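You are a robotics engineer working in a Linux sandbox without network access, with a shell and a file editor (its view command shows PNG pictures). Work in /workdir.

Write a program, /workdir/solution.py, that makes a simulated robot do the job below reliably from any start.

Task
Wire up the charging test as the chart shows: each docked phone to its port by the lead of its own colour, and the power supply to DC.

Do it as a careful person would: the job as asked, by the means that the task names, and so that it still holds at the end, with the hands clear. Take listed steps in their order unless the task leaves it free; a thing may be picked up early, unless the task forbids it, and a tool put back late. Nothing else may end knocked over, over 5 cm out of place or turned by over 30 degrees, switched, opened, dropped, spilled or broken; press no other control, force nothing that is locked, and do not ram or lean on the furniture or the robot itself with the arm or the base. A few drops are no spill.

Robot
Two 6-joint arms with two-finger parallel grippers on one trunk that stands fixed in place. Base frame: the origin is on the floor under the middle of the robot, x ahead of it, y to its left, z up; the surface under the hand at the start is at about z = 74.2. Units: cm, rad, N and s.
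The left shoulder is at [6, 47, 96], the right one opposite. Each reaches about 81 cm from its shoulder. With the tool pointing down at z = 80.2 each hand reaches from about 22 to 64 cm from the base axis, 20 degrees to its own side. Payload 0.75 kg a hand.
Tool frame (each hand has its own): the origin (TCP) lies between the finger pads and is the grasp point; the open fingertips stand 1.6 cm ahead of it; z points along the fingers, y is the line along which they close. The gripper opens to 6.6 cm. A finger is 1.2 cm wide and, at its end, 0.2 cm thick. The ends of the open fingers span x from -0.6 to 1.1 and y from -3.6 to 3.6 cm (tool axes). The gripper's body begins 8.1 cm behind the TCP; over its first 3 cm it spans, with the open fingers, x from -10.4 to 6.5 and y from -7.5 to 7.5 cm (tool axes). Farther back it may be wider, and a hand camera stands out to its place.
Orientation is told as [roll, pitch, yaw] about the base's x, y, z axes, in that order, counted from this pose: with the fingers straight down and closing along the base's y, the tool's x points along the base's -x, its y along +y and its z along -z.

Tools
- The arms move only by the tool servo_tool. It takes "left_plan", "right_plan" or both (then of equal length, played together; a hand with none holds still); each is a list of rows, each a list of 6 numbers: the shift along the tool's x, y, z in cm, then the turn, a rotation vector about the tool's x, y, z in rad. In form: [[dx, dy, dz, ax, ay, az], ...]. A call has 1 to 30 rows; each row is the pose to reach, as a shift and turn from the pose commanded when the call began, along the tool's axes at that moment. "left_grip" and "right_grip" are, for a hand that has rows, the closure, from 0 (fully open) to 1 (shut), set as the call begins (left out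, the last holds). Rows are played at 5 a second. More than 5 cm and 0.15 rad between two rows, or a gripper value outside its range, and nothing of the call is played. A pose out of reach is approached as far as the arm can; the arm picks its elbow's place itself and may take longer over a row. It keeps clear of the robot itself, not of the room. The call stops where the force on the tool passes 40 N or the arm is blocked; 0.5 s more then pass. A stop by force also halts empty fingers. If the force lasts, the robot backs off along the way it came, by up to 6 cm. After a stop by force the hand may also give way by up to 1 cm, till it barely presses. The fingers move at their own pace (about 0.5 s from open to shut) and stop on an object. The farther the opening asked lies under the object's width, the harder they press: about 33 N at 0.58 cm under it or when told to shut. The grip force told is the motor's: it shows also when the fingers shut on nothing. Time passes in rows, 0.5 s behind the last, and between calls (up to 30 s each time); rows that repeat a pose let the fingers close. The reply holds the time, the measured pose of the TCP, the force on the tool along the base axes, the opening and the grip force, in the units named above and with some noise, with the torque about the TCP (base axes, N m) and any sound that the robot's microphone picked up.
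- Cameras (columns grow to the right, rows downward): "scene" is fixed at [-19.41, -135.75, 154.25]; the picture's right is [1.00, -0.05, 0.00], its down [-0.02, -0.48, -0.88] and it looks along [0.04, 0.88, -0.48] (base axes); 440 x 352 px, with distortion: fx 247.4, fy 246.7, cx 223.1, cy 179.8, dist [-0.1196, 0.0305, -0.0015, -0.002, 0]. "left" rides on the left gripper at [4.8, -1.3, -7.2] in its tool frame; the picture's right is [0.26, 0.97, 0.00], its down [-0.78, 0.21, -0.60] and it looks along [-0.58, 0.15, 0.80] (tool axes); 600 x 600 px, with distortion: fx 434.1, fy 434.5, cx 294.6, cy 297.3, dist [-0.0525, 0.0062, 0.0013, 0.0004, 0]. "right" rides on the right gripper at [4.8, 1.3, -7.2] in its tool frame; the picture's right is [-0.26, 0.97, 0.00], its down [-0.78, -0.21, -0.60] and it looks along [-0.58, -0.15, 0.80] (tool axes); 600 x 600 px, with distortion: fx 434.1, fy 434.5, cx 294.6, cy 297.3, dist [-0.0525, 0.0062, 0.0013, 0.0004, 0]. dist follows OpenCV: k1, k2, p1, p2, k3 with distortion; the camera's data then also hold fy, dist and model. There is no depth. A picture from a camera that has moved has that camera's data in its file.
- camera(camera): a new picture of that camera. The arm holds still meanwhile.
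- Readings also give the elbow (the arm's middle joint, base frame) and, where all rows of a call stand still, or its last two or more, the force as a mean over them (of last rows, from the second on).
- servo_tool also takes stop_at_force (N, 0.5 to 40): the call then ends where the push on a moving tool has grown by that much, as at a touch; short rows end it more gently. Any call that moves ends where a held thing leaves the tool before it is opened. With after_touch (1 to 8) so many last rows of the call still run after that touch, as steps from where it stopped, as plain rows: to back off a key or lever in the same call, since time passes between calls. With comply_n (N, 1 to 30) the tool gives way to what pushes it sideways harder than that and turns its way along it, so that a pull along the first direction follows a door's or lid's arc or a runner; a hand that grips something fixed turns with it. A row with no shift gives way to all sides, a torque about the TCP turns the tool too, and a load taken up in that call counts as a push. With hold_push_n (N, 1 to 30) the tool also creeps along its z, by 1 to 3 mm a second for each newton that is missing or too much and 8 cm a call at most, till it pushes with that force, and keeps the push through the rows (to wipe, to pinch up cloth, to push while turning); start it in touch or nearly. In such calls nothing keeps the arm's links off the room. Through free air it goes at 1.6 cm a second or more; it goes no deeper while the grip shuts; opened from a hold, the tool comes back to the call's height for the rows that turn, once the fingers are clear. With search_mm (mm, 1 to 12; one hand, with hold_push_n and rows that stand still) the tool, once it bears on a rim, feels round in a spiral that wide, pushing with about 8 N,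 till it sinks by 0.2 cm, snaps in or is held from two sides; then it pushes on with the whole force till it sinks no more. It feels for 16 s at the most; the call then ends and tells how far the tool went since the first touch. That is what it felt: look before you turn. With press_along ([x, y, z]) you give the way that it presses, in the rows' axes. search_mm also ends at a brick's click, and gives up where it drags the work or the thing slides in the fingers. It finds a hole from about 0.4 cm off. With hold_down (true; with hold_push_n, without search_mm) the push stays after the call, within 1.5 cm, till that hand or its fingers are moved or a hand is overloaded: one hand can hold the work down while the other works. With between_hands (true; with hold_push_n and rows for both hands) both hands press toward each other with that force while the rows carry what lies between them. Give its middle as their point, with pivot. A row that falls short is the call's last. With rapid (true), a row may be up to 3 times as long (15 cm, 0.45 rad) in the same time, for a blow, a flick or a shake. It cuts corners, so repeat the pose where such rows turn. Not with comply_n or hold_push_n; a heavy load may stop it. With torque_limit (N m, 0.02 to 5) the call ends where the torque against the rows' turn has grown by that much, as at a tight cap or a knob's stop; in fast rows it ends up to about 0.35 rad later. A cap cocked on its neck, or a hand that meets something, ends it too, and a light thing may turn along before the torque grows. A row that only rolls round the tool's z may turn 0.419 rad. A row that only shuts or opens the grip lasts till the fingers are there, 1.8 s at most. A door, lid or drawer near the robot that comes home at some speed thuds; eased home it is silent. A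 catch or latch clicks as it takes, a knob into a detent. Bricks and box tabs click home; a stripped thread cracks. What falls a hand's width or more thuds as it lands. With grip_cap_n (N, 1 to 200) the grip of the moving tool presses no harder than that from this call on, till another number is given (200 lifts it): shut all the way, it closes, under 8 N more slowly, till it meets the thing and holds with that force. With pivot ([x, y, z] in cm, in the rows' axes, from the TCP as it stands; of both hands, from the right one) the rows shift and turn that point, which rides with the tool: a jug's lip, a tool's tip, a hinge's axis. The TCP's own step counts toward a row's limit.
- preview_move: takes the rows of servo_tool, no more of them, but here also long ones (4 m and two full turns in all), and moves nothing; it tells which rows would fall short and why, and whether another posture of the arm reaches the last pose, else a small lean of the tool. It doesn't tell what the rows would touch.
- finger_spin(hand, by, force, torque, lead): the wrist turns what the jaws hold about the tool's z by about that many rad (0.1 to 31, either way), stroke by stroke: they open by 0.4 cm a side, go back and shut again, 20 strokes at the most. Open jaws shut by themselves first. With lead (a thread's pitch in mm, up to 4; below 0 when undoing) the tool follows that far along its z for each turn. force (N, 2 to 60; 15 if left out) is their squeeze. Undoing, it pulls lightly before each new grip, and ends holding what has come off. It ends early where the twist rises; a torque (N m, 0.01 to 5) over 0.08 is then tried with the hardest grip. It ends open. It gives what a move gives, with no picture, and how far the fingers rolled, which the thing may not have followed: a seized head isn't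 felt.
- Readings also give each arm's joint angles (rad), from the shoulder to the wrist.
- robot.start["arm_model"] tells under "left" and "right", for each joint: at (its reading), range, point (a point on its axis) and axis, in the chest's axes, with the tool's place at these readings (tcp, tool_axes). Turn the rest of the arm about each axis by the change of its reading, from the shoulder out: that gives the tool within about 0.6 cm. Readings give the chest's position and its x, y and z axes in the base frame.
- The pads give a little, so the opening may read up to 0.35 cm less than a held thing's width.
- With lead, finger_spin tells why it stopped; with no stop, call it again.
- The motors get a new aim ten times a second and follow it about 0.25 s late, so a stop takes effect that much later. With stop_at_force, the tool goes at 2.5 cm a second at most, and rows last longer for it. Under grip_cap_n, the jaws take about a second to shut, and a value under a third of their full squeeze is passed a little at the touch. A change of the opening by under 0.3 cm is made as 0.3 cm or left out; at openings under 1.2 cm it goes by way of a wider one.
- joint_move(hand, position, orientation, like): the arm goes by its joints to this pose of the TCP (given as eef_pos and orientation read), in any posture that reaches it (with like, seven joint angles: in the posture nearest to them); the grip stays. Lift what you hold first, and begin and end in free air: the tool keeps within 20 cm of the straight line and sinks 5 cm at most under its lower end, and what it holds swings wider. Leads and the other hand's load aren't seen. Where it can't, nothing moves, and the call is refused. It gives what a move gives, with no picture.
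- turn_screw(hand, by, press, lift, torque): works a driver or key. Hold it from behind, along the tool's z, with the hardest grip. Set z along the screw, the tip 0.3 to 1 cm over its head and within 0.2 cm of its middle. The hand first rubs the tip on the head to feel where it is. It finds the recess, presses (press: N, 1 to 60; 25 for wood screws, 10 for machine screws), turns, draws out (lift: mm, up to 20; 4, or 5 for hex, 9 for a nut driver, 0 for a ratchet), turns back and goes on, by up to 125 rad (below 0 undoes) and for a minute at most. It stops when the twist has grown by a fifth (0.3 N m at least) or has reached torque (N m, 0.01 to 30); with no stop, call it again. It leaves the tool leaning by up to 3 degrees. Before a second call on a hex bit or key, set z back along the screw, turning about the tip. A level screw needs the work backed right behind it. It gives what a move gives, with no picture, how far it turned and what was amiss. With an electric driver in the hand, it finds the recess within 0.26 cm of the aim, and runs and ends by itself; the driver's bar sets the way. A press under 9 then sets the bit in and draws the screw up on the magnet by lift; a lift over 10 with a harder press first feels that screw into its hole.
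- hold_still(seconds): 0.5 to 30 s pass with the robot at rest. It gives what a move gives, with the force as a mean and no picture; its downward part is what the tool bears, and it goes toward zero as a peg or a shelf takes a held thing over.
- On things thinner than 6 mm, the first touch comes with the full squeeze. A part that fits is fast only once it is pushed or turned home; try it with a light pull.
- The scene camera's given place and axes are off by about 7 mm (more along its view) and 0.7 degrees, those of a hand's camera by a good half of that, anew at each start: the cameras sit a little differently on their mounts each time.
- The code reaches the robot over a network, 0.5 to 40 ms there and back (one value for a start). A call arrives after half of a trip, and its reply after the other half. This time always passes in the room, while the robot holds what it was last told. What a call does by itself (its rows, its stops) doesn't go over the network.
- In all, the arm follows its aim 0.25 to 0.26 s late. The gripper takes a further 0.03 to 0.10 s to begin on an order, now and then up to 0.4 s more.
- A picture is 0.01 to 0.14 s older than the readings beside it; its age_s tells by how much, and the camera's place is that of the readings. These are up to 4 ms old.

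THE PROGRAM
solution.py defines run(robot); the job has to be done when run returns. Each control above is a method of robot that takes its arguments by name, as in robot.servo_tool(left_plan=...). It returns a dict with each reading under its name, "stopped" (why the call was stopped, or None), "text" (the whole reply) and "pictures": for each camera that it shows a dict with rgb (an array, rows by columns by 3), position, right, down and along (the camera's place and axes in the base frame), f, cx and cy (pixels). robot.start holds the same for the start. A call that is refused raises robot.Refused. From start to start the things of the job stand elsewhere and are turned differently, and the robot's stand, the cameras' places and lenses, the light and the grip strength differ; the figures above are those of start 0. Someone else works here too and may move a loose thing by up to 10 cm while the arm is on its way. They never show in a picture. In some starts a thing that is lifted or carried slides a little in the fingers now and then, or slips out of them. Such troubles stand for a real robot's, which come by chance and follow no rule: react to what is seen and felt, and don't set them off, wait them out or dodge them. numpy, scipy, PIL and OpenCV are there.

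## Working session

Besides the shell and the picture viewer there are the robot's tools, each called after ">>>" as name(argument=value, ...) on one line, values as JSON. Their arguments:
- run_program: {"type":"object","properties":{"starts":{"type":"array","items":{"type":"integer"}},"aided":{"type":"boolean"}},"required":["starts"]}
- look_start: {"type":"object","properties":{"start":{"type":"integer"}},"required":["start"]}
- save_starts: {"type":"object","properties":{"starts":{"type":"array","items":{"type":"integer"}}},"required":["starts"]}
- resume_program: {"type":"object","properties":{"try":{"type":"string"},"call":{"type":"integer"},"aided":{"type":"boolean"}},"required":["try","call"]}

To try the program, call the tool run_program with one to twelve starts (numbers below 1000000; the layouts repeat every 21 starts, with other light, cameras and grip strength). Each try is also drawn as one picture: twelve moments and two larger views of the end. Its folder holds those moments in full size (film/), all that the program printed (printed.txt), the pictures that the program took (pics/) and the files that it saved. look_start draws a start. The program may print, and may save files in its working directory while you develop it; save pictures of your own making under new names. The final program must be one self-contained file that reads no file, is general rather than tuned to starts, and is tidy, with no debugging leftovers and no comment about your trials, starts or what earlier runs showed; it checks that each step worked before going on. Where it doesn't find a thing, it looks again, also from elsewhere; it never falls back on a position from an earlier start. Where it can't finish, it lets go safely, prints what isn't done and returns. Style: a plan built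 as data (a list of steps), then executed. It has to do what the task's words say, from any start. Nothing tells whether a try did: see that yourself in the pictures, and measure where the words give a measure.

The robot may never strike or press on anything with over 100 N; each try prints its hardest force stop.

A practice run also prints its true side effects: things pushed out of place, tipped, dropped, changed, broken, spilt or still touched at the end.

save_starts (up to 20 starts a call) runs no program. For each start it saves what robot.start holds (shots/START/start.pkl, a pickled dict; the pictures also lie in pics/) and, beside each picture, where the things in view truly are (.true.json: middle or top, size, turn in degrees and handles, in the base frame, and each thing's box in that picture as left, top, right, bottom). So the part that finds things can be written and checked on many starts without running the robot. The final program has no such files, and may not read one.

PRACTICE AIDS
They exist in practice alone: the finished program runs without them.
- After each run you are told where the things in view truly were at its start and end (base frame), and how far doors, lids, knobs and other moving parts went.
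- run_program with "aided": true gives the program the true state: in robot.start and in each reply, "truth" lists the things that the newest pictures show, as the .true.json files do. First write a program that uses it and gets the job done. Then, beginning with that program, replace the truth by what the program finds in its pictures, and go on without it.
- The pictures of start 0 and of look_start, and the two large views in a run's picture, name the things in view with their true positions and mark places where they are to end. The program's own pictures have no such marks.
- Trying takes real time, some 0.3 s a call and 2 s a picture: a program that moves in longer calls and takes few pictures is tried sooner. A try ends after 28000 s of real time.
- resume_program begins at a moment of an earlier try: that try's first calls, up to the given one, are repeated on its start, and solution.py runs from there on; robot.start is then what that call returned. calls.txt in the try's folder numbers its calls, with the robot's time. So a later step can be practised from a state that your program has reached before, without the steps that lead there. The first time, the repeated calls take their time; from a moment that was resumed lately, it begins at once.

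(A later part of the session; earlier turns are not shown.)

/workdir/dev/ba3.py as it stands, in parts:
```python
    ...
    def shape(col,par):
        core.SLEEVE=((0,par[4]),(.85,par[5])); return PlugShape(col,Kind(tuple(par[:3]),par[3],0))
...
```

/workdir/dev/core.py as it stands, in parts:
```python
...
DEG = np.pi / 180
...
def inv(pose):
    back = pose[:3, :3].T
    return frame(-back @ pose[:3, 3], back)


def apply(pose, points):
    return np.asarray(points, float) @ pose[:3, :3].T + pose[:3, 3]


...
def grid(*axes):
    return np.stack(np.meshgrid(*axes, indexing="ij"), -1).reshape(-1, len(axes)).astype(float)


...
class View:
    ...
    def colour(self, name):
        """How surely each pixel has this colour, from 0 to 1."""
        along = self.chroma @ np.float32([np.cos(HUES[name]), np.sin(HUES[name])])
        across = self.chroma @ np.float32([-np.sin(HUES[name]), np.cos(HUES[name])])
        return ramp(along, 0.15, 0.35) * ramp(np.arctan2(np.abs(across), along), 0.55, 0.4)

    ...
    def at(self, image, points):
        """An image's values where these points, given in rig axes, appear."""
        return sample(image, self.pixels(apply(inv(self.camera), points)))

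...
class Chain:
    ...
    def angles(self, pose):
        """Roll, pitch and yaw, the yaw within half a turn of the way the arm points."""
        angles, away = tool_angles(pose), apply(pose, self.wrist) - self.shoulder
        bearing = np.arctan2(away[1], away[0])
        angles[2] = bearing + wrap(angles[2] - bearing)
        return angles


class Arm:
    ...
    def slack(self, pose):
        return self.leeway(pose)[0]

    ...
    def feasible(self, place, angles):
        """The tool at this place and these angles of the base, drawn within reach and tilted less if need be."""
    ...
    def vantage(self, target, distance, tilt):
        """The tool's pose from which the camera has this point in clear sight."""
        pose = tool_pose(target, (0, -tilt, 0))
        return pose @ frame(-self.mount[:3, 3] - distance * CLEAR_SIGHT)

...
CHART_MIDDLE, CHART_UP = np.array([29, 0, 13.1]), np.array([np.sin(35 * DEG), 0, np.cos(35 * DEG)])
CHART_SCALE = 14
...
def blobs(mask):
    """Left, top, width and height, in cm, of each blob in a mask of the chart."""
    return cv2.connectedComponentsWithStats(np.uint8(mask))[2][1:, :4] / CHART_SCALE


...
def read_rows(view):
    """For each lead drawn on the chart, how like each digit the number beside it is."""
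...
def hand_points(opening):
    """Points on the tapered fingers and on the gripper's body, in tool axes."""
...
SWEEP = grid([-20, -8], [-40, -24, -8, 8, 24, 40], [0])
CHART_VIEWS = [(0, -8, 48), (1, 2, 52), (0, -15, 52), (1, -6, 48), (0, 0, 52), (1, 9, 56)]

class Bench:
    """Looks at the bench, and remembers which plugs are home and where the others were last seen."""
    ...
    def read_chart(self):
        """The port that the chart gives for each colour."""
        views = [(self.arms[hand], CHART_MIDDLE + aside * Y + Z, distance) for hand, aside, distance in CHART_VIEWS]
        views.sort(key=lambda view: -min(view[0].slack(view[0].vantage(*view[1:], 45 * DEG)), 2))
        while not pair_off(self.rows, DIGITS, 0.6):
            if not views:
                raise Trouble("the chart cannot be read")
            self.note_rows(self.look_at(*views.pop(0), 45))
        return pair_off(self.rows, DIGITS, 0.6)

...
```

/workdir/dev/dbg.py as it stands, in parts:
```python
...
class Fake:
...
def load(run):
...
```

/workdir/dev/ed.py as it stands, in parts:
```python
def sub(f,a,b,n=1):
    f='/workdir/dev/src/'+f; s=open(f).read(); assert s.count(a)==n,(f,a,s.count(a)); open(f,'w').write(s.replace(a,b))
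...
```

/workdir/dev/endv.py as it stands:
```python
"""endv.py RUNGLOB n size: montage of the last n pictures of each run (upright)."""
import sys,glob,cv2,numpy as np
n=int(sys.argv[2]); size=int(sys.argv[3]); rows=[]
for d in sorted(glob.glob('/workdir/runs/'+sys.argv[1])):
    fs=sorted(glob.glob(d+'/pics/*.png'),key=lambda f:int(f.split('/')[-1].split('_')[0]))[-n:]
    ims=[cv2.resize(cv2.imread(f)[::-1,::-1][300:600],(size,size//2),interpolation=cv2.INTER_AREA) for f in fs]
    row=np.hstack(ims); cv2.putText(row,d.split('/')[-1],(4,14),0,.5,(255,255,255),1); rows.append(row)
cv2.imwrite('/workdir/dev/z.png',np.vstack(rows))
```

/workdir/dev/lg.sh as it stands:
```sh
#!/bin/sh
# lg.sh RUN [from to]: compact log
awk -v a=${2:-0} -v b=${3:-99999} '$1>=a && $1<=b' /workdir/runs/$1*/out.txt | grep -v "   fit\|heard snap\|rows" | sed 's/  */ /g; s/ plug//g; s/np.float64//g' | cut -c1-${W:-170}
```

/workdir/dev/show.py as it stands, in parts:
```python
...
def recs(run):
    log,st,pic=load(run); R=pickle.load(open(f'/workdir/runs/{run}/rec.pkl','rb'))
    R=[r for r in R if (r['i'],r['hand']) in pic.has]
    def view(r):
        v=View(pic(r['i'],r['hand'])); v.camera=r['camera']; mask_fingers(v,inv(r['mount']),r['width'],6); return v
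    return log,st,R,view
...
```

>>> run_program(starts=[16,13,18,19,20,0,1,2])

```text
start 16: the program ran to its end; ended at 896 s after 699 calls; force stops 0; side effects: none; picture: runs/031_start16/film.png
truly, at the start (base frame, cm): red lead middle [34.6, -12.9, 74.4]; red slim plug middle [42.7, -4.3, 74.6], turned -66.0 degrees; red wide plug middle [46.6, -12.4, 74.6], turned -65.0 degrees; green lead middle [25.9, 25.1, 74.3]; green slim plug middle [37.7, 24.5, 74.6], turned -115.0 degrees; green wide plug middle [34.0, 16.3, 74.6], turned -115.0 degrees; yellow lead middle [32.6, 21.5, 74.8]; yellow slim plug middle [44.2, 24.4, 74.6], turned -99.0 degrees; yellow wide plug middle [42.9, 15.5, 74.6], turned -99.0 degrees; blue lead middle [35.7, -14.4, 74.5]; blue slim plug middle [45.8, -8.0, 74.6], turned -79.0 degrees; blue wide plug middle [47.4, -16.8, 74.6], turned -79.0 degrees; black lead middle [26.7, -22.2, 74.2]; black round plug middle [36.8, -15.3, 74.8], turned -75.0 degrees; black round plug middle [38.2, -24.2, 74.7], turned -78.0 degrees; docked phone middle [58.8, -12.4, 77.6], turned -87.0 degrees
truly, at the end (base frame, cm): red lead middle [42.4, 13.0, 77.0]; red slim plug middle [48.5, 24.9, 77.6], turned -81.0 degrees; red wide plug middle [49.8, 5.1, 77.4], turned -88.0 degrees; green lead middle [44.3, 9.6, 77.5]; green slim plug middle [49.0, 16.0, 77.5], turned -87.0 degrees; green wide plug middle [50.1, -2.0, 77.4], turned -82.0 degrees; yellow lead middle [41.7, -0.4, 76.8]; yellow wide plug middle [49.5, 8.5, 77.4], turned 97.0 degrees; blue lead middle [43.7, -10.3, 76.2]; blue wide plug middle [50.0, 1.5, 77.4], turned -84.0 degrees; black lead middle [42.0, -19.0, 75.8]; black round plug middle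 [51.8, -31.9, 77.4], turned -87.0 degrees; speaker cover middle [33.8, 45.8, 75.6], turned -87.0 degrees; phone battery middle [41.7, 48.1, 75.7], turned -87.0 degrees; short parts rest middle [38.1, 50.5, 74.8], turned -87.0 degrees; freshly glued phone middle [49.4, -60.6, 76.1], turned -87.0 degrees

start 13: the program ran to its end; ended at 573 s after 480 calls; force stops 0; side effects: none; picture: runs/031_start13/film.png
truly, at the start (base frame, cm): red lead middle [35.9, 4.4, 74.4]; red slim plug middle [47.4, 7.6, 74.6], turned -96.0 degrees; red wide plug middle [46.4, -1.4, 74.6], turned -96.0 degrees; green lead middle [29.1, 21.6, 74.0]; green slim plug middle [39.8, 26.8, 74.6], turned -86.0 degrees; green wide plug middle [40.4, 17.8, 74.6], turned -86.0 degrees; yellow lead middle [25.1, 5.7, 73.8]; yellow slim plug middle [36.8, 3.9, 74.6], turned -122.0 degrees; yellow wide plug middle [32.2, -3.9, 74.6], turned -121.0 degrees; blue lead middle [33.1, -12.8, 74.4]; blue slim plug middle [44.4, -16.3, 74.6], turned -129.0 degrees; blue wide plug middle [38.8, -23.3, 74.6], turned -129.0 degrees; black lead middle [27.3, -38.8, 74.4]; black round plug middle [36.5, -31.0, 74.7], turned -72.0 degrees; black round plug middle [39.3, -39.6, 74.7], turned -72.0 degrees; docked phone middle [55.6, -22.4, 77.6], turned -100.0 degrees
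truly, at the end (base frame, cm): red lead middle [42.7, 8.2, 75.6]; red slim plug middle [54.5, 16.4, 77.6], turned -99.0 degrees; red wide plug middle [50.9, -3.3, 77.4], turned -101.0 degrees; green lead middle [41.8, 2.6, 75.7]; green slim plug middle [52.9, 7.5, 77.6], turned -100.0 degrees; green wide plug middle [49.7, -10.1, 77.4], turned -103.0 degrees; yellow lead middle [42.0, -6.5, 76.7]; yellow wide plug middle [51.6, 0.2, 77.4], turned -99.0 degrees; blue lead middle [41.4, -17.1, 76.1]; blue wide plug middle [50.3, -6.8, 77.4], turned -98.0 degrees; black lead middle [37.7, -24.8, 76.0]; black round plug middle [44.2, -39.7, 77.4], turned -100.0 degrees; short parts rest middle [50.4, 43.6, 74.8], turned -100.0 degrees; phone battery middle [53.3, 40.4, 75.7], turned -100.0 degrees; docked phone middle [54.0, -31.3, 77.6], turned -101.0 degrees; freshly glued phone middle [35.2, -67.0, 76.1], turned -100.0 degrees

start 18: the program ran to its end; ended at 557 s after 443 calls; force stops 0; side effects: none; picture: runs/031_start18/film.png
truly, at the start (base frame, cm): red lead middle [36.1, 16.8, 74.4]; red slim plug middle [47.5, 20.9, 74.6], turned -92.0 degrees; red wide plug middle [46.7, 11.8, 74.6], turned -86.0 degrees; green lead middle [38.7, 31.1, 74.4]; green slim plug middle [47.9, 38.5, 74.6], turned -73.0 degrees; green wide plug middle [50.6, 29.9, 74.6], turned -73.0 degrees; yellow lead middle [33.3, 17.5, 74.5]; yellow slim plug middle [43.5, 24.2, 74.6], turned -79.0 degrees; yellow wide plug middle [44.7, 15.4, 74.6], turned -80.0 degrees; blue lead middle [31.2, -0.5, 74.3]; blue slim plug middle [41.9, 4.8, 74.6], turned -86.0 degrees; blue wide plug middle [42.6, -4.2, 74.6], turned -86.0 degrees; black lead middle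 [35.2, -24.3, 74.4]; black round plug middle [46.1, -19.3, 74.7], turned -88.0 degrees; docked phone middle [60.5, 31.4, 77.6], turned -87.0 degrees; docked phone middle [61.1, 22.4, 77.6], turned -87.0 degrees
truly, at the end (base frame, cm): red lead middle [42.9, 20.1, 75.6]; red wide plug middle [53.7, 11.0, 77.4], turned -88.0 degrees; green lead middle [43.0, 13.3, 75.9]; green slim plug middle [53.0, 21.9, 77.6], turned -86.0 degrees; green wide plug middle [54.1, 4.0, 77.4], turned -90.0 degrees; yellow lead middle [46.7, 4.6, 76.4]; yellow slim plug middle [54.8, -7.0, 77.6], turned -88.0 degrees; yellow wide plug middle [53.5, 14.4, 77.4], turned -85.0 degrees; blue lead middle [46.2, -6.1, 76.7]; blue wide plug middle [53.9, 7.3, 77.4], turned -82.0 degrees; black lead middle [46.1, -12.9, 75.7]; black round plug middle [54.3, 0.4, 77.4], turned -85.0 degrees; short parts rest middle [41.9, 56.3, 74.8], turned -87.0 degrees; freshly glued phone middle [53.6, -54.7, 76.1], turned -87.0 degrees; docked phone middle [60.5, 31.4, 77.6], turned -87.0 degrees; end stop middle [53.7, -65.2, 75.0], turned -87.0 degrees

start 19: the program ran to its end; ended at 60 s after 33 calls; force stops 0; side effects: none; picture: runs/031_start19/film.png
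truly, at the start (base frame, cm): red lead middle [38.4, -12.2, 74.4]; red slim plug middle [50.0, -9.5, 74.6], turned -99.0 degrees; red wide plug middle [48.6, -18.4, 74.6], turned -101.0 degrees; green lead middle [38.4, 18.6, 74.4]; green slim plug middle [50.2, 19.8, 74.6], turned -106.0 degrees; green wide plug middle [47.8, 11.1, 74.6], turned -106.0 degrees; yellow lead middle [32.0, -2.8, 74.1]; yellow slim plug middle [43.9, -2.2, 74.6], turned -110.0 degrees; yellow wide plug middle [40.9, -10.7, 74.7], turned -107.0 degrees; blue lead middle [29.9, -21.7, 74.0]; blue slim plug middle [39.5, -14.7, 74.6], turned -75.0 degrees; blue wide plug middle [41.7, -23.5, 74.6], turned -76.0 degrees; black lead middle [38.1, -38.7, 74.4]; black round plug middle [49.6, -35.2, 74.7], turned -95.0 degrees; black round plug middle [48.7, -44.2, 74.7], turned -95.0 degrees; docked phone middle [63.3, -28.9, 77.6], turned -96.0 degrees
truly, at the end (base frame, cm): blue lead middle [29.9, -21.7, 74.0]; blue wide plug middle [41.7, -23.5, 74.6], turned -76.0 degrees; black lead middle [38.1, -38.7, 74.4]; black round plug middle [49.6, -35.2, 74.7], turned -95.0 degrees; black round plug middle [48.7, -44.2, 74.7], turned -95.0 degrees; short parts rest middle [53.4, 36.6, 74.8], turned -96.0 degrees; docked phone middle [62.3, -37.9, 77.6], turned -96.0 degrees; docked phone middle [63.3, -28.9, 77.6], turned -96.0 degrees; stripped phone frame middle [61.4, 58.3, 76.6], turned -96.0 degrees; freshly glued phone middle [46.0, -74.8, 76.1], turned -96.0 degrees
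31 Not done: any of the wiring, as the chart cannot be read

start 20: the program ran to its end; ended at 539 s after 435 calls; force stops 0; side effects: none; picture: runs/031_start20/film.png
truly, at the start (base frame, cm): red lead middle [33.3, 4.0, 74.4]; red slim plug middle [45.2, 3.6, 74.6], turned -114.0 degrees; red wide plug middle [41.6, -4.7, 74.6], turned -114.0 degrees; green lead middle [30.0, 16.9, 74.3]; green slim plug middle [39.3, 24.3, 74.6], turned -73.0 degrees; green wide plug middle [41.9, 15.7, 74.6], turned -75.0 degrees; yellow lead middle [35.9, 16.5, 74.4]; yellow slim plug middle [45.7, 23.2, 74.6], turned -78.0 degrees; yellow wide plug middle [47.6, 14.4, 74.6], turned -78.0 degrees; blue lead middle [33.4, -16.2, 74.4]; blue slim plug middle [43.9, -11.6, 74.6], turned -84.0 degrees; blue wide plug middle [44.9, -20.5, 74.6], turned -84.0 degrees; black lead middle [26.6, -27.8, 74.3]; black round plug middle [37.2, -22.2, 74.7], turned -84.0 degrees; black round plug middle [38.1, -31.2, 74.7], turned -84.0 degrees; docked phone middle [59.1, -14.9, 77.6], turned -94.0 degrees
truly, at the end (base frame, cm): red lead middle [43.0, 12.1, 75.8]; red slim plug middle [53.5, 23.5, 77.6], turned -91.0 degrees; red wide plug middle [52.3, 3.6, 77.4], turned -94.0 degrees; green lead middle [42.4, 8.4, 75.8]; green slim plug middle [52.9, 14.6, 77.6], turned -94.0 degrees; green wide plug middle [51.8, -3.4, 77.4], turned -95.0 degrees; yellow lead middle [42.5, -1.5, 76.6]; yellow wide plug middle [52.5, 7.1, 77.4], turned 87.0 degrees; blue lead middle [44.5, -12.1, 76.2]; blue wide plug middle [52.0, 0.1, 77.4], turned -92.0 degrees; black lead middle [41.7, -19.5, 75.8]; black round plug middle [49.8, -33.3, 77.4], turned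 -93.0 degrees; speaker cover middle [41.4, 46.0, 75.6], turned -94.0 degrees; short parts rest middle [46.2, 50.1, 74.8], turned -94.0 degrees; phone battery middle [49.5, 47.3, 75.7], turned -94.0 degrees; freshly glued phone middle [43.9, -61.5, 76.1], turned -94.0 degrees

start 0: the program ran to its end; ended at 802 s after 617 calls; force stops 0; side effects: none; picture: runs/031_start0/film.png
truly, at the start (base frame, cm): red lead middle [38.0, -4.5, 74.4]; red slim plug middle [49.9, -3.6, 74.6], turned -108.0 degrees; red wide plug middle [47.2, -12.2, 74.6], turned -108.0 degrees; green lead middle [35.2, 26.4, 74.4]; green slim plug middle [46.9, 28.8, 74.6], turned -100.0 degrees; green wide plug middle [45.4, 20.0, 74.6], turned -100.0 degrees; yellow lead middle [31.2, 4.6, 74.3]; yellow slim plug middle [43.2, 5.4, 74.6], turned -109.0 degrees; yellow wide plug middle [40.0, -3.4, 74.7], turned -107.0 degrees; blue lead middle [28.0, -13.7, 74.3]; blue slim plug middle [38.3, -7.6, 74.6], turned -83.0 degrees; blue wide plug middle [39.5, -16.7, 74.6], turned -82.0 degrees; black lead middle [35.1, -27.1, 74.4]; black round plug middle [46.5, -30.9, 74.7], turned -131.0 degrees; black round plug middle [40.7, -37.7, 74.7], turned -131.0 degrees; docked phone middle [58.7, -21.9, 77.6], turned -97.0 degrees
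truly, at the end (base frame, cm): red lead middle [45.9, 3.8, 76.3]; red slim plug middle [55.4, 16.8, 77.6], turned -95.0 degrees; red wide plug middle [52.9, -3.1, 77.4], turned -94.0 degrees; green lead middle [42.9, 0.8, 75.6]; green slim plug middle [54.3, 7.9, 77.6], turned -97.0 degrees; green wide plug middle [52.1, -10.0, 77.4], turned -98.0 degrees; yellow lead middle [45.8, -5.4, 76.3]; yellow wide plug middle [53.4, 0.5, 77.4], turned -99.0 degrees; blue lead middle [44.9, -15.5, 76.3]; blue wide plug middle [52.5, -6.5, 77.4], turned -96.0 degrees; black lead middle [41.1, -25.4, 75.7]; black round plug middle [48.3, -39.7, 77.4], turned -97.0 degrees; short parts rest middle [49.6, 43.7, 74.8], turned -97.0 degrees; phone battery middle [52.8, 40.7, 75.7], turned -97.0 degrees; freshly glued phone middle [40.8, -67.5, 76.1], turned -97.0 degrees; docked phone middle [57.6, -30.8, 77.6], turned -97.0 degrees
172 yellow wide plug into port 1: it is held fast
205 yellow wide plug into port 1: it has slid too far in the fingers

start 1: the program ran to its end; ended at 527 s after 422 calls; force stops 0; side effects: none; picture: runs/031_start1/film.png
truly, at the start (base frame, cm): red lead middle [34.9, 4.8, 74.6]; red slim plug middle [46.0, 9.0, 74.6], turned -92.0 degrees; red wide plug middle [45.9, 0.0, 74.7], turned -92.0 degrees; green lead middle [29.1, 25.4, 74.0]; green slim plug middle [40.5, 28.7, 74.6], turned -96.0 degrees; green wide plug middle [39.6, 19.7, 74.7], turned -96.0 degrees; yellow lead middle [37.1, 17.2, 74.4]; yellow slim plug middle [47.7, 22.6, 74.6], turned -85.0 degrees; yellow wide plug middle [48.5, 13.7, 74.6], turned -85.0 degrees; blue lead middle [35.1, -2.5, 74.4]; blue slim plug middle [46.6, -5.1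, 74.6], turned -125.0 degrees; blue wide plug middle [41.5, -12.6, 74.6], turned -125.0 degrees; black lead middle [26.8, -19.1, 74.4]; black round plug middle [38.7, -20.8, 74.7], turned -120.0 degrees; black round plug middle [34.2, -28.6, 74.7], turned -120.0 degrees; docked phone middle [58.8, -11.5, 77.6], turned -97.0 degrees
truly, at the end (base frame, cm): red lead middle [44.2, 18.1, 75.7]; red wide plug middle [53.1, 7.4, 77.4], turned -97.0 degrees; green lead middle [42.9, 10.7, 75.8]; green slim plug middle [54.5, 18.3, 77.6], turned -96.0 degrees; green wide plug middle [52.2, 0.5, 77.4], turned -98.0 degrees; yellow lead middle [46.0, 3.4, 76.6]; yellow slim plug middle [50.8, -10.4, 77.6], turned -99.0 degrees; yellow wide plug middle [53.5, 10.9, 77.4], turned -96.0 degrees; blue lead middle [44.2, -7.0, 76.2]; blue wide plug middle [52.6, 3.8, 77.4], turned -93.0 degrees; black lead middle [41.0, -14.7, 76.1]; black round plug middle [51.8, -3.1, 77.4], turned -95.0 degrees; freshly glued phone middle [40.7, -57.0, 76.1], turned -97.0 degrees; short parts rest middle [50.1, 54.2, 74.8], turned -97.0 degrees; phone battery middle [53.2, 51.2, 75.7], turned -97.0 degrees; lilac back glass middle [50.6, -58.3, 75.7], turned -97.0 degrees

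start 2: the program ran to its end; ended at 643 s after 494 calls; force stops 0; side effects: none; picture: runs/031_start2/film.png
truly, at the start (base frame, cm): red lead middle [37.0, 9.4, 74.5]; red slim plug middle [48.8, 10.7, 74.6], turned -106.0 degrees; red wide plug middle [46.5, 2.1, 74.6], turned -106.0 degrees; green lead middle [26.2, 27.8, 74.1]; green slim plug middle [31.5, 38.5, 74.6], turned -49.0 degrees; green wide plug middle [37.5, 31.8, 74.6], turned -49.0 degrees; yellow lead middle [32.7, 17.5, 74.5]; yellow slim plug middle [40.5, 26.7, 74.6], turned -63.0 degrees; yellow wide plug middle [44.5, 18.6, 74.7], turned -61.0 degrees; blue lead middle [34.2, 1.3, 74.5]; blue slim plug middle [45.2, 6.0, 74.6], turned -89.0 degrees; blue wide plug middle [45.4, -3.0, 74.6], turned -90.0 degrees; black lead middle [39.2, -19.3, 74.4]; black round plug middle [50.6, -15.4, 74.7], turned -93.0 degrees; docked phone middle [64.0, -3.9, 77.6], turned -82.0 degrees; docked phone middle [65.4, -12.8, 77.6], turned -82.0 degrees
truly, at the end (base frame, cm): red lead middle [44.5, 18.7, 77.0]; red wide plug middle [53.5, 12.8, 77.4], turned -81.0 degrees; green lead middle [47.4, 10.6, 77.1]; green wide plug middle [54.5, 5.9, 77.4], turned -83.0 degrees; yellow lead middle [45.6, 3.8, 76.1]; yellow slim plug middle [55.9, -5.0, 77.6], turned 96.0 degrees; yellow wide plug middle [52.9, 16.2, 77.4], turned -82.0 degrees; blue lead middle [49.3, -2.4, 76.4]; blue wide plug middle [54.0, 9.3, 77.4], turned -80.0 degrees; black lead middle [47.8, -11.8, 76.2]; black round plug middle [54.9, 2.3, 77.4], turned -81.0 degrees; short parts rest middle [37.7, 56.9, 74.8], turned -82.0 degrees; docked phone middle [58.4, 33.7, 77.6], turned -82.0 degrees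; freshly glued phone middle [59.1, -52.6, 76.1], turned -82.0 degrees; docked phone middle [59.8, 24.8, 77.6], turned -82.0 degrees; end stop middle [60.1, -63.1, 75.0], turned -82.0 degrees
403 black round plug into port DC: it has slid too far in the fingers
```

```bash
cd /workdir/dev && sh sm.sh 031_start16; sh sm.sh 031_start0; sh sm.sh 031_start2 | head -13; sh lg.sh 031_start19; cat src/7_chart.py
```

```text
## 031_start16 698 calls
18 bla.roun: [r30 -15,-25,9]>-17,-35,-31
34 bla.roun: [r30 -15,-16,12]>-15,-28,-30
50 blu.slim: [r30 -6,-9,8] P15
85 red.wide: [r22 -5,-14,21]>-11,0,67 [r30 -11,-0,68]>-9,5,68 [l22 -9,5,69] P19-1
157 gre.slim: [l0 cord-8 drag6 -12,24,-28]>-22,33,-29 [l30 s-0.2 drag5 -19,28,-62] P15
213 gre.wide: [l0 cord-2 drag6 -16,16,-22]>-21,21,-13 [l30 -19,21,-7] P15-1
265 yel.slim: [l30 -9,20,41]>-11,-9,-64 [r12 -11,-7,-96] P15
320 yel.wide: [l30 g -11,11,89]>-9,17,68 [l22 g -8,16,82] P12
371 red.slim: [l30 g -9,-5,-49] <pop@384> P15
408 blu.wide: [r30 -5,-19,23] a! P15
472 yel.slim: [l22 g -7,10,-105]>-17,2,-75 <pop@497> [l30 s0.9 -20,1,-113]>-11,-5,-75 [r12 -11,-5,-84] P15 ?gre.w0.22@563
566 red.wide: [l30 g -12,1,-31] P15
615 bla.roun: [r30 -15,-28,-30] P17
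652 bla.roun: [r30 g -17,-34,-74] P17
final blus0.03 redw0.02 gres0.03 grew0.22 yels0.04 yelw0.18 reds0.21 bluw0.09 blar0.07
## 031_start0 616 calls
18 bla.roun: [r30 -4,-25,-33]>-9,-28,-56
35 blu.slim: [r30 -15,-3,14] P15
69 yel.slim: [l30 -12,11,-12]>-9,-1,-40 [r30 -9,-1,-43] P17
123 yel.wide: [r22 -14,-1,71]>-9,-2,53 [r22 -9,-2,58]>-9,-17,-16 [r10 cord-3 drag8 -9,-17,-26] !!172:it is held fast [r30 s0.9 g -10,-17,-33]>-10,-9,-2 [r46 s-0.2 g -10,-9,3] ABANDON>-13,-9,3 !!205:it has slid too far in the fingers [r10 cord-4 drag9 -11,-9,15]>-21,-19,-5 [r30 -16,-19,-1]>-16,-24,-18 [r46 s-0.2 -16,-24,-18] P15
274 red.slim: [l36 -5,3,-10] P15
309 red.wide: [r36 -6,-6,-25] P17+1
345 blu.wide: [r22 -12,-13,45] P17
380 gre.wide: [l30 -12,25,-3]>-14,-1,-65 [r22 -14,-1,-65] P15
433 gre.slim: [l30 -11,30,86] P15 ?yel.s0.35@477 ?yel.s0.31@479 ?yel.s0.33@481
481 yel.slim: [r30 drag3 -1,-14,-8] <pop@491> P17
527 bla.roun: [r30 -9,-28,-56] P23
567 bla.roun: [r22 -9,-32,-48] P21
final blus0.08 yels0.04 yelw0.08 reds0.08 redw0.16 bluw0.09 grew0.03 gres0.05 blar0.04
## 031_start2 493 calls
18 blu.slim: [r41 s0.2 -10,-2,-7] P15
53 red.slim: [l30 -6,2,-24] P15
89 red.wide: [l30 -10,-5,-60] P19
126 blu.wide: [r30 -12,-12,46]>-12,-0,66 [l17 -12,-0,82] P15
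181 yel.slim: [l10 cord-5 drag8 -12,19,14]>-25,21,25 [l30 -21,23,33]>-18,-16,-63 [r30 -19,-16,-61] P12
251 yel.wide: [l30 -10,13,3] P17
290 gre.slim: [l30 -19,32,33] P15
326 gre.wide: [l30 -14,24,74] P17-1
372 bla.roun: [r30 -8,-24,-11]>-11,-27,-27 [r41 s0.2 -11,-27,-28] ABANDON>-13,-26,-28 !!403:it has slid too far in the fingers [r41 s-0.2 -13,-26,-27] P19+1
442 bla.roun: [r30 -10,-32,-48] P19
final blus0.01 reds0.16 redw0.03 bluw0.07 yels0.16 yelw0.09 gres0.06 grew0.09 blar0.13
## 031_start20 434 calls
 0 seen yellow wide -17.5 1.1 -10 (0.93) yellow slim -15.4 10.0 -13 (0.92)
 0 seen green wide -13.2 23.8 -10 (0.91)
 0 seen blue slim -18.4 -3.2 23 (0.95)
 0 seen yellow wide -17.6 1.4 -11 (0.92)
 0 seen blue wide -15.4 -11.6 20 (0.98) blue slim -18.4 -3.0 21 (0.98)
 0 seen black round -6.3 -22.3 1 (0.83) black round -6.2 -31.3 1 (0.77)
 3 seen green wide -13.2 23.7 -10 (0.93) green slim -11.6 32.6 -10 (0.91)
 5 seen red slim -8.6 3.3 -3 (0.72)
 5 seen yellow slim -15.5 10.0 -13 (0.93) yellow wide -17.6 1.2 -10 (0.91)
 5 seen green wide -13.2 23.8 -10 (0.92)
 5 seen blue slim -18.4 -3.2 23 (0.95)
 12 seen black round -6.3 -22.3 1 (0.88) black round -6.2 -31.3 1 (0.86)
 14 seen red wide -9.1 -5.7 -5 (0.95)
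 14 seen yellow slim -15.5 10.1 -13 (0.95) yellow wide -17.6 1.3 -11 (0.93)
 14 seen blue wide -15.4 -11.7 20 (0.98) blue slim -18.4 -3.1 21 (0.98)
 31 !! Not done: any of the wiring, as the chart cannot be read
# ------------------------------------------------------------------ the chart

CHART_MIDDLE, CHART_UP = np.array([29, 0, 13.1]), np.array([np.sin(35 * DEG), 0, np.cos(35 * DEG)])
CHART_SCALE = 14
DIGITS = "1234"
GLYPHS = ("..###..  .#####.  .#####.  ...###.",
          ".####..  ##..###  ##...##  ..####.",
          "#.###..  #....##  .....##  ..####.",
          "..###..  .....##  ....##.  .##.##.",
          "..###..  ....##.  ..####.  .#..##.",
          "..###..  ...##..  ....###  ##..##.",
          "..###..  ..##...  .....##  #...##.",
          "..###..  .##....  #....##  #######",
          "..###..  ###....  ###.###  ....##.",
          "#######  #######  .#####.  ....##.")


def blobs(mask):
    """Left, top, width and height, in cm, of each blob in a mask of the chart."""
    return cv2.connectedComponentsWithStats(np.uint8(mask))[2][1:, :4] / CHART_SCALE


def cut(image, left, top, width, height):
    size = round(width * CHART_SCALE), round(height * CHART_SCALE)
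    middle = (left + width / 2) * CHART_SCALE - 0.5, (top + height / 2) * CHART_SCALE - 0.5
    return cv2.getRectSubPix(np.float32(image), size, middle)


def likeness(glyph):
    """How like each digit a glyph is."""
    coarse = cv2.resize(glyph, (7, 10), interpolation=cv2.INTER_AREA).ravel()
    digits = zip(*(row.split() for row in GLYPHS))
    return np.array([np.corrcoef(coarse, [mark == "#" for mark in "".join(rows)])[0, 1] for rows in digits])


def read_rows(view):
    """For each lead drawn on the chart, how like each digit the number beside it is."""
    down, across = np.arange(16, -14, -1 / CHART_SCALE), np.arange(20, -32, -1 / CHART_SCALE)
    points = (CHART_MIDDLE + grid(down, across) @ [CHART_UP, Y]).reshape(len(down), len(across), 3)
    light, clear = view.at(view.light, points), view.at(view.clear, points)
    rows = {}
    for colour in HUES:
        for left, top, width, height in blobs(view.at(view.colour(colour), points) > 0.5):
            line = left + width + 0.5, top + height / 2 - 1.7, 12.5, 3.4
            if width < 4 or not 1 < height < 2.8 or cut(clear, *line).min() < 0.5:
                continue
            text = cut(light, *line)
            paper, black = np.percentile(text, [75, 3])
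            ink = ramp(text, paper, black - 1e-3)
            letters = [blob for blob in blobs(ink > 0.5) if 1.3 < blob[3] < 2.7]
            if letters:
                left, top, width, height = max(letters, key=lambda blob: blob[0])
                if left > 7 and width < height:
                    rows[colour] = likeness(cut(ink, left + width / 2 - 0.34 * height, top, 0.68 * height, height))
    return rows


def pair_off(scores, names, least):
    """Gives each colour its own name by the scores, or None if one of them is in doubt."""
    if len(scores) == len(names):
        table = np.array(list(scores.values()))
        rows, columns = linear_sum_assignment(-table)
        if table[rows, columns].min() > least and (table.argmax(1) == columns).all():
            return {colour: list(names)[column] for colour, column in zip(scores, columns)}
    return None


def dock_colours(view):
    """For each colour, how many points of each dock's phone show it."""
    points = np.array([grid([2, 5, 8], y + np.array([-2, 0, 2]), [3.8]) for y in DOCKS])
    return {colour: view.at(view.colour(colour) * view.clear, points).sum(1) for colour in HUES}

Exception ignored on flushing sys.stdout:
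BrokenPipeError: [Errno 32] Broken pipe
```

```bash
cd /workdir/dev && python3 endv.py '031_start19*' 6 500; python3 -c "
import cv2; a=cv2.imread('z.png'); print(a.shape)
import numpy as np
if a.shape[0]<600: w=a.shape[1]//2; cv2.imwrite('z.png',np.vstack([a[:,:w],a[:,w:2*w]]))"; grep -c . ../runs/031_start19/calls.txt; for d in ../runs/029* ../runs/030* ../runs/031*; do echo -n "$(basename $d | cut -c10-):$(grep PLAN $d/out.txt | awk '{print $1}') "; done
```

```text
(250, 3000, 3)
33
4:18 5:18 6:21 7:18 8:18 9:18 10:18 11:18 12:20 13:18 14:18 15:18 16:18 17:18 0:18 1:18 13:18 16:18 18:18 19: 2:18 20:18 
```

```bash
cd /workdir/dev && ls ../runs/031_start19/pics | grep png | tail -8; cat show.py | head -30; RAW=1 python3 show.py 031_start19 3 500 17-31
```

```text
020_right.png
022_right.png
025_right.png
027_right.png
029_right.png
033_left.png
036_left.png
038_left.png
"""show.py RUN cols size i j k...  : hand pictures with fits; 'a-b' for ranges; CROP=x0,y0,x1,y1"""
from dbg import *
import os
def recs(run):
    log,st,pic=load(run); R=pickle.load(open(f'/workdir/runs/{run}/rec.pkl','rb'))
    R=[r for r in R if (r['i'],r['hand']) in pic.has]
    def view(r):
        v=View(pic(r['i'],r['hand'])); v.camera=r['camera']; mask_fingers(v,inv(r['mount']),r['width'],6); return v
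    return log,st,R,view
if __name__=='__main__':
    run=glob.glob('/workdir/runs/'+sys.argv[1]+'*')[0].split('/')[-1]; log,st,R,view=recs(run); cols,size=map(int,sys.argv[2:4]); want=[]
    for a in sys.argv[4:]:
        lo,hi=map(int,(a.split('-')*2)[:2]); want+=[r for r in R if lo<=r['i']<=hi]
    ims=[]
    for r in want:
        v=view(r); im=bgr(v)
        if not os.environ.get('RAW'):
          for c,k,g,p,sup in r['fits']:
            v.clear[:]=1; draw(v,Plug(c,k),p,im,col=(255,0,255))
        if os.environ.get('CROP'): x0,y0,x1,y1=map(int,os.environ['CROP'].split(',')); im=im[y0:y1,x0:x1]
        im=cv2.resize(im,(size,size*im.shape[0]//im.shape[1]),interpolation=cv2.INTER_AREA if size<im.shape[1] else cv2.INTER_CUBIC)
        ims.append(label(im,f"{r['i']} {r['hand'][0]} "+' '.join('%.2f'%f[4] for f in r['fits'])))
    cv2.imwrite('/workdir/dev/z.png',mont(ims,cols)); print([r['i'] for r in want])
[18, 20, 22, 24, 27, 29, 31]
```

View /workdir/dev/z.png

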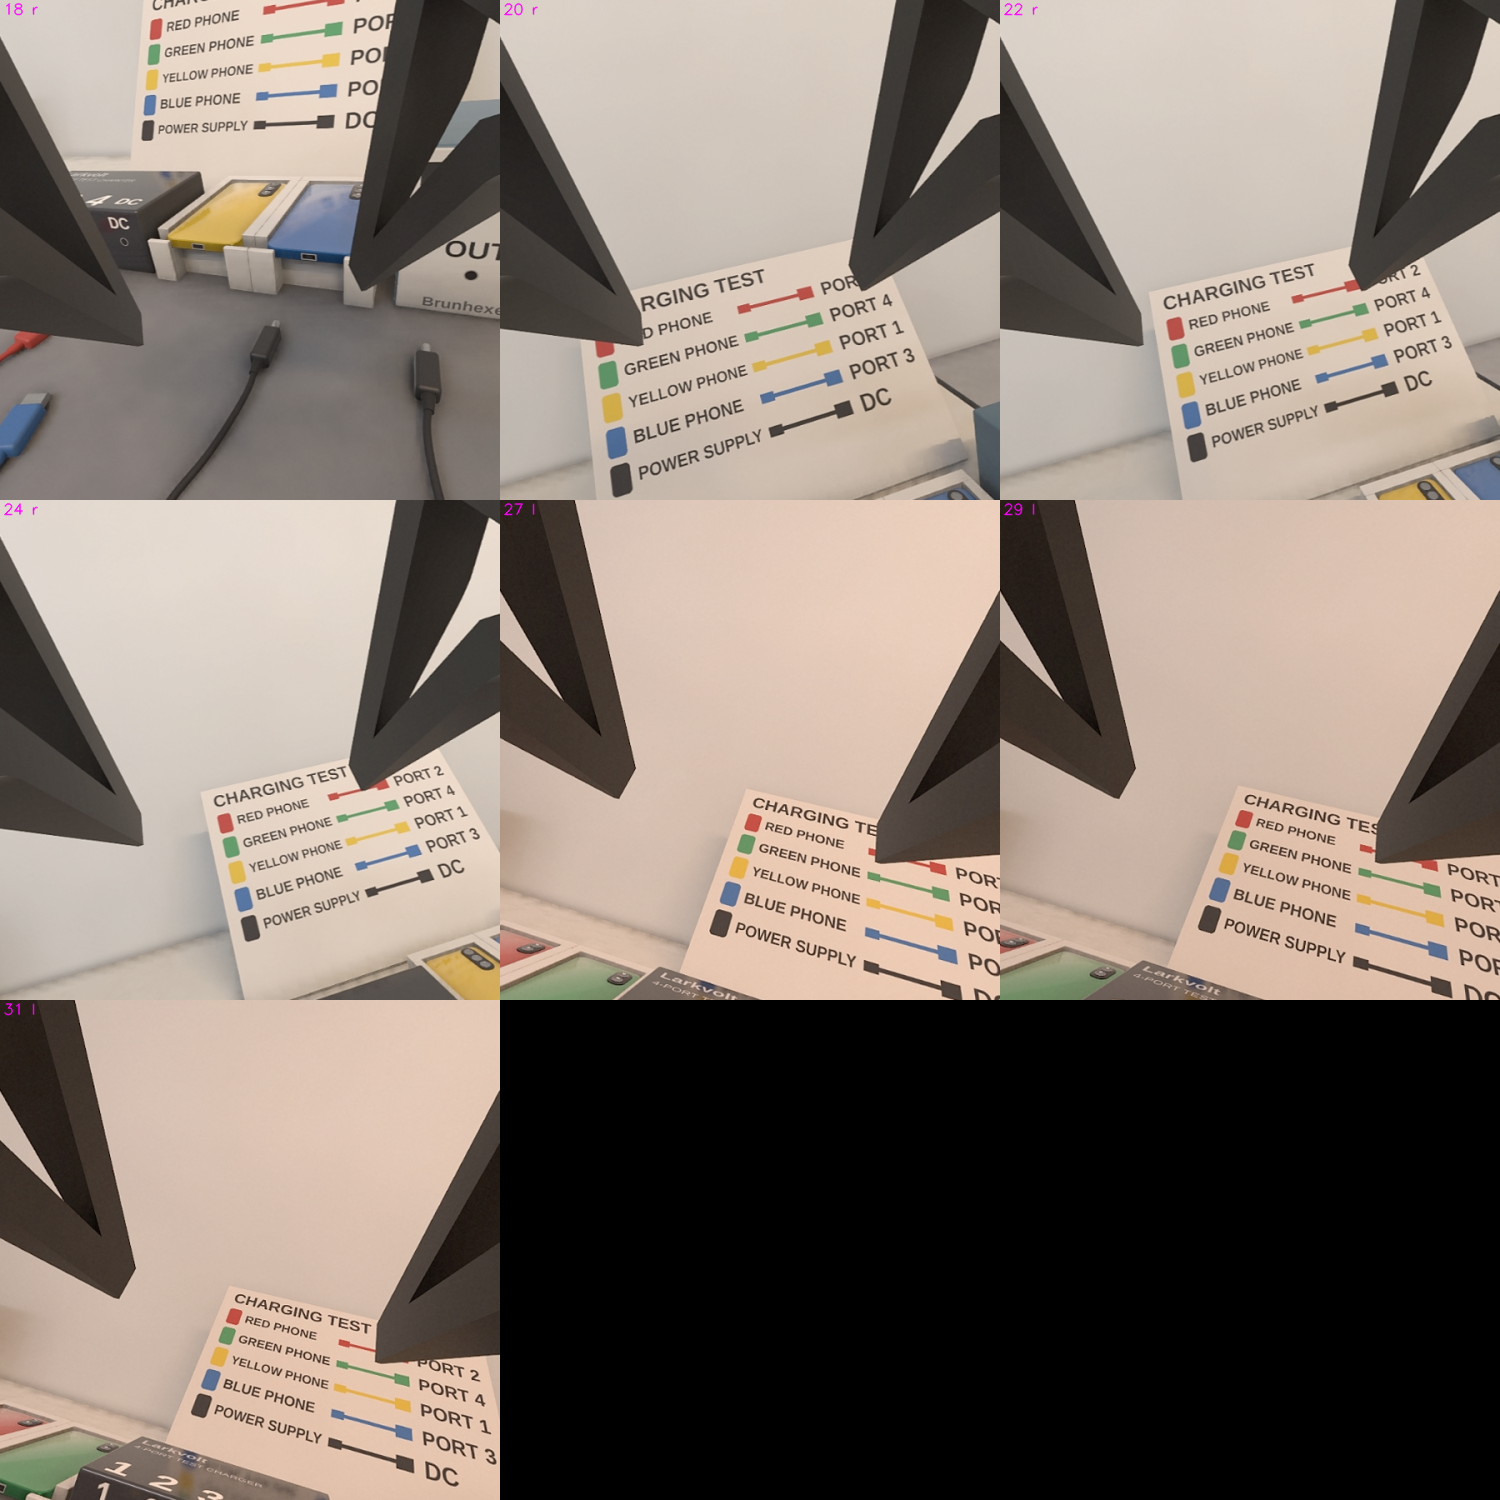

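```bash
cd /workdir/dev && cat > t29.py <<'E'
from show import *
import core as C
log,st,R,view=recs('031_start19')
for r in R:
    o=C.read_rows(view(r))
    if o: print(r['i'],{k:v.round(2).tolist() for k,v in o.items()})
E
python3 t29.py
```

```text
0 {'yellow': [0.82, 0.21, 0.01, -0.11], 'blue': [0.03, 0.31, 0.66, 0.19]}
12 {'blue': [0.07, 0.33, 0.67, 0.19]}
16 {'yellow': [0.81, 0.19, 0.02, 0.0], 'blue': [0.05, 0.38, 0.73, 0.15]}
20 {'yellow': [0.82, 0.18, 0.01, -0.03], 'blue': [-0.06, 0.48, 0.85, -0.02]}
22 {'yellow': [0.81, 0.18, 0.02, 0.04], 'green': [-0.11, -0.23, 0.01, 0.78], 'blue': [-0.01, 0.39, 0.79, 0.1]}
24 {'yellow': [0.81, 0.2, 0.07, 0.02], 'blue': [0.03, 0.46, 0.72, 0.09]}
31 {'yellow': [0.86, 0.25, -0.01, -0.07], 'green': [-0.04, -0.2, -0.0, 0.83]}
```

```bash
cd /workdir/dev && sed -n 1,95p src/2_pictures.py; cat > t29.py <<'E'
from show import *
import core as C
for run in ['031_start19','031_start2','031_start0','031_start13','030_start12','029_start6']:
  log,st,R,view=recs(run); out={}
  for r in [r for r in R if 6<r['i']<25]:
    v=view(r)
    down, across = np.arange(16, -14, -1 / C.CHART_SCALE), np.arange(20, -32, -1 / C.CHART_SCALE)
    points = (C.CHART_MIDDLE + grid(down, across) @ [C.CHART_UP, Y]).reshape(len(down), len(across), 3)
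    for c in C.read_rows(v):
        for l,t,w,h in C.blobs(v.at(v.colour(c), points) > 0.5):
            if w>4 and 1<h<2.8: out[c]=np.round([20-l,20-l-w,16-t-h/2],1).tolist()
  print(run,out)
E
python3 t29.py
```

```text
# ------------------------------------------------------------------ pictures

HUES = {"red": 28 * DEG, "yellow": 80 * DEG, "green": 160 * DEG, "blue": -112 * DEG}
STEP, RIDGE, GROOVE, EITHER = range(4)


def sample(image, pixels):
    """The image at these pixel places, which have any leading shape."""
    flat = pixels.reshape(-1, 2).astype(np.float32)
    count, row = len(flat), 1024
    flat = np.resize(flat, (count // row + 1, row, 2))
    values = cv2.remap(image, flat, None, cv2.INTER_LINEAR)
    return values.reshape((-1,) + image.shape[2:])[:count].reshape(pixels.shape[:-1] + image.shape[2:])


def ramp(values, low, high):
    return np.clip((values - low) / (high - low), 0, 1)


class View:
    """A hand camera's picture, upright and free of distortion."""

    def __init__(self, picture):
        rows, columns = picture["rgb"].shape[:2]
        self.focal = np.array([picture["f"], picture.get("fy", picture["f"])])
        lens = np.array([[self.focal[0], 0, picture["cx"]], [0, self.focal[1], picture["cy"]], [0, 0, 1.0]])
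        bend = np.asarray(picture.get("dist", np.zeros(5)), float)
        maps = cv2.initUndistortRectifyMap(lens, bend, None, lens, (columns, rows), cv2.CV_32FC1)
        flat = cv2.remap(np.ascontiguousarray(picture["rgb"]), *maps, cv2.INTER_CUBIC,
                         borderMode=cv2.BORDER_REPLICATE)
        self.rgb = flat[::-1, ::-1].astype(np.float32)
        self.size = np.array([columns, rows])
        self.centre = self.size - 1 - lens[:2, 2]
        axes = np.array([picture["right"], picture["down"], picture["along"]]).T * [-1, -1, 1]
        self.told = frame(picture["position"], Rotation.from_matrix(axes).as_matrix())
        self.camera = None
        self.light = np.log(self.rgb.mean(2) + 20)
        self.chroma = self._chroma()
        self.clear = np.ones((rows, columns), np.float32)
        self._slopes = {}

    def _chroma(self):
        """Two colour axes that ignore brightness, with the colour cast taken out."""
        logs = np.log(cv2.GaussianBlur(self.rgb, (0, 0), 0.7) + 12)
        chroma = logs @ np.array([[1, 0.577], [-1, 0.577], [0, -1.155]], np.float32) * 0.707
        lit = chroma[::4, ::4][self.light[::4, ::4] >= np.median(self.light)]
        return chroma - np.median(lit, axis=0)

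    def colour(self, name):
        """How surely each pixel has this colour, from 0 to 1."""
        along = self.chroma @ np.float32([np.cos(HUES[name]), np.sin(HUES[name])])
        across = self.chroma @ np.float32([-np.sin(HUES[name]), np.cos(HUES[name])])
        return ramp(along, 0.15, 0.35) * ramp(np.arctan2(np.abs(across), along), 0.55, 0.4)

    def coloured(self):
        return ramp(np.linalg.norm(self.chroma, axis=2), 0.15, 0.35)

    def foreign(self, colour):
        """How surely each pixel has a colour other than this one."""
        return self.coloured() * (1 - self.colour(colour)) if colour in HUES else self.coloured()

    def without_foreign(self, colour):
        """This view, with what has other colours counted as hidden."""
        view = copy.copy(self)
        solid = cv2.erode(np.uint8(self.foreign(colour) > 0.5), np.ones((3, 3)))
        view.clear = self.clear * (1 - cv2.dilate(solid, np.ones((7, 7))))
        return view

    def pixels(self, points):
        return points[..., :2] / np.maximum(points[..., 2:], 0.1) * self.focal + self.centre

    def at(self, image, points):
        """An image's values where these points, given in rig axes, appear."""
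        return sample(image, self.pixels(apply(inv(self.camera), points)))

    def rays(self, pixels):
        flat = (pixels - self.centre) / self.focal
        return np.concatenate([flat, np.ones_like(flat[..., :1])], -1)

    def slopes(self, blur, key="light"):
        """First and second derivatives of the brightness or of one colour."""
        if (blur, key) not in self._slopes:
            if key in HUES:
                image = self.chroma @ np.float32([np.cos(HUES[key]), np.sin(HUES[key])])
            else:
                image = self.light
            image = cv2.GaussianBlur(image, (0, 0), blur)
            first = [cv2.Sobel(image, -1, *order, scale=blur / 8) for order in ((1, 0), (0, 1))]
            second = [cv2.Sobel(image, -1, *order, scale=blur ** 2 / 4) for order in ((2, 0), (1, 1), (0, 2))]
            self._slopes[blur, key] = np.dstack(first), np.dstack(second)
        return self._slopes[blur, key]

    def response(self, pixels, normals, kinds, blur, key="light"):
        """Edge strength at pixels[i, :] for an edge of kinds[i] across normals[i]."""
        first, second = (sample(image, pixels) for image in self.slopes(blur, key))
031_start19 {'blue': [-10.6, -21.3, -2.7], 'yellow': [-10.6, -21.6, 1.2], 'green': [-10.6, -21.3, 4.8]}
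031_start2 {'red': [-4.6, -15.6, 10.6], 'yellow': [-5.0, -15.3, 1.7], 'green': [-4.9, -15.2, 5.8], 'blue': [-4.6, -15.2, -2.3]}
031_start0 {'red': [3.4, -7.6, 10.1], 'yellow': [6.8, -4.6, 1.7], 'green': [6.9, -4.1, 5.9], 'blue': [6.3, -4.8, -2.4]}
031_start13 {'red': [1.4, -9.7, 10.0], 'yellow': [3.9, -7.1, 1.7], 'green': [4.1, -6.8, 5.9], 'blue': [3.6, -7.3, -2.4]}
030_start12 {'red': [2.4, -4.9, 9.1], 'yellow': [5.9, -4.9, 1.2], 'green': [5.8, -4.8, 5.1], 'blue': [5.7, -4.8, -2.6]}
029_start6 {'yellow': [11.7, 0.7, 1.7], 'green': [12.9, 1.9, 5.8], 'blue': [11.4, 0.7, -2.3], 'red': [12.1, 0.9, 9.9]}
```

```bash
cd /workdir/dev && python3 - <<'E'
from ed import *
J='9_job.py'
sub(J,"CHART_VIEWS = [(0, -8, 48), (1, 2, 52), (0, -15, 52), (1, -6, 48), (0, 0, 52), (1, 9, 56)]",
"CHART_SPOTS = CHART_MIDDLE + grid([6], [-10, -20, 0, -28, 8]) @ [CHART_UP, Y]")
sub(J,'''        views = [(self.arms[hand], CHART_MIDDLE + aside * Y + Z, distance) for hand, aside, distance in CHART_VIEWS]
''','''        views = [(arm, spot, 50) for spot in CHART_SPOTS for arm in self.arms]
''')
sub('7_chart.py',"np.arange(20, -32, -1 / CHART_SCALE)","np.arange(28, -44, -1 / CHART_SCALE)")
E
sh build.sh; cat > t29.py <<'E'
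from dbg import *
import core as C
L=pickle.load(open('layouts.pkl','rb'))
for s,(state,P) in L.items():
    st=pickle.load(open(f'/workdir/shots/{s}/start.pkl','rb')); b=Bench(Fake(st)); b.calibration.state[:4]=state
    V={}
    for a in b.arms: a.base=inv(b.calibration.rig); V[a]=a.view(st['pictures'][a.name])
    views = [(arm, spot, 50) for spot in C.CHART_SPOTS for arm in b.arms]
    views.sort(key=lambda view: -min(view[0].slack(view[0].vantage(*view[1:], 45 * DEG)), 2))
    cams=[]; zs=[]
    for arm,p,d in views:
        poses = [arm.vantage(p,d,(45+m)*DEG) for m in (0,8,16,24)]; T=next((q for q in poses if arm.slack(q)>0),poses[-1]); e=inv(arm.base)@T
        T=arm.feasible(e[:3,3],arm.chain.angles(e)); cams.append((arm,T@arm.mount)); zs.append(apply(T,hand_points(6.6))[:,2].min())
    out=[]
    for y in range(8,-29,-4):
        ok=[]
        for arm,cam in cams:
            v=V[arm]; v.camera=cam
            ok.append([v.at(v.clear,C.CHART_MIDDLE+grid([u-2,u+2],np.arange(y-13.5,y+6))@[C.CHART_UP,Y]).min()>.5 for u in (10,5.8,1.7,-2.4)])
        ok=np.array(ok); out.append('%d/%d'%(ok.argmax(0).max()+1,ok.sum(0).min()))
    print(s,*out,'z%.0f'%min(zs))
E
python3 t29.py
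```

```text
0 6/5 4/6 4/5 4/5 3/5 3/3 1/3 1/2 1/2 1/2 z17
1 4/4 4/5 6/4 6/5 5/5 5/4 2/5 2/3 1/3 1/3 z18
2 4/3 4/4 6/5 6/5 5/4 5/3 3/2 3/2 2/2 2/2 z17
3 5/5 4/6 4/5 4/3 3/3 3/2 1/2 1/2 1/2 1/2 z16
4 4/3 4/5 6/4 6/5 5/5 5/3 2/4 2/3 1/4 1/3 z18
5 6/5 4/6 4/5 4/4 3/4 3/2 1/3 1/2 1/2 1/2 z17
6 5/5 4/6 4/5 4/2 3/3 3/2 1/2 1/1 1/2 1/2 z16
7 3/3 3/5 5/4 5/5 6/5 6/4 4/5 4/3 1/4 1/3 z18
8 6/5 4/6 4/5 4/5 3/4 3/3 1/3 1/2 1/2 1/2 z17
9 4/4 4/5 6/5 6/5 5/5 5/4 3/5 3/3 1/3 1/3 z18
10 6/3 5/6 5/5 5/4 3/5 3/2 1/3 1/3 1/2 1/2 z17
11 4/4 4/5 6/4 6/5 5/4 5/3 5/3 3/3 3/2 1/3 z18
12 5/5 4/6 4/5 4/2 3/3 3/2 1/2 1/2 1/2 1/2 z16
13 6/5 4/6 4/5 4/5 3/6 3/3 1/3 1/2 1/2 1/2 z17
14 2/2 2/3 5/3 5/4 6/5 6/5 4/4 4/4 3/3 3/3 z18
15 5/5 5/6 6/5 6/4 4/3 4/2 2/3 2/3 1/2 1/2 z17
16 5/3 5/6 6/5 6/4 4/5 4/2 2/3 2/3 1/2 1/2 z17
17 6/5 5/6 5/5 5/5 3/4 3/3 1/3 1/2 1/2 1/2 z17
18 4/5 4/6 6/5 6/5 5/5 5/5 3/4 3/3 1/3 1/3 z18
19 5/5 4/6 4/5 4/2 3/3 3/2 1/2 1/1 1/2 1/2 z16
20 5/3 5/6 6/5 6/5 3/6 3/4 2/4 2/4 1/2 1/2 z17
```

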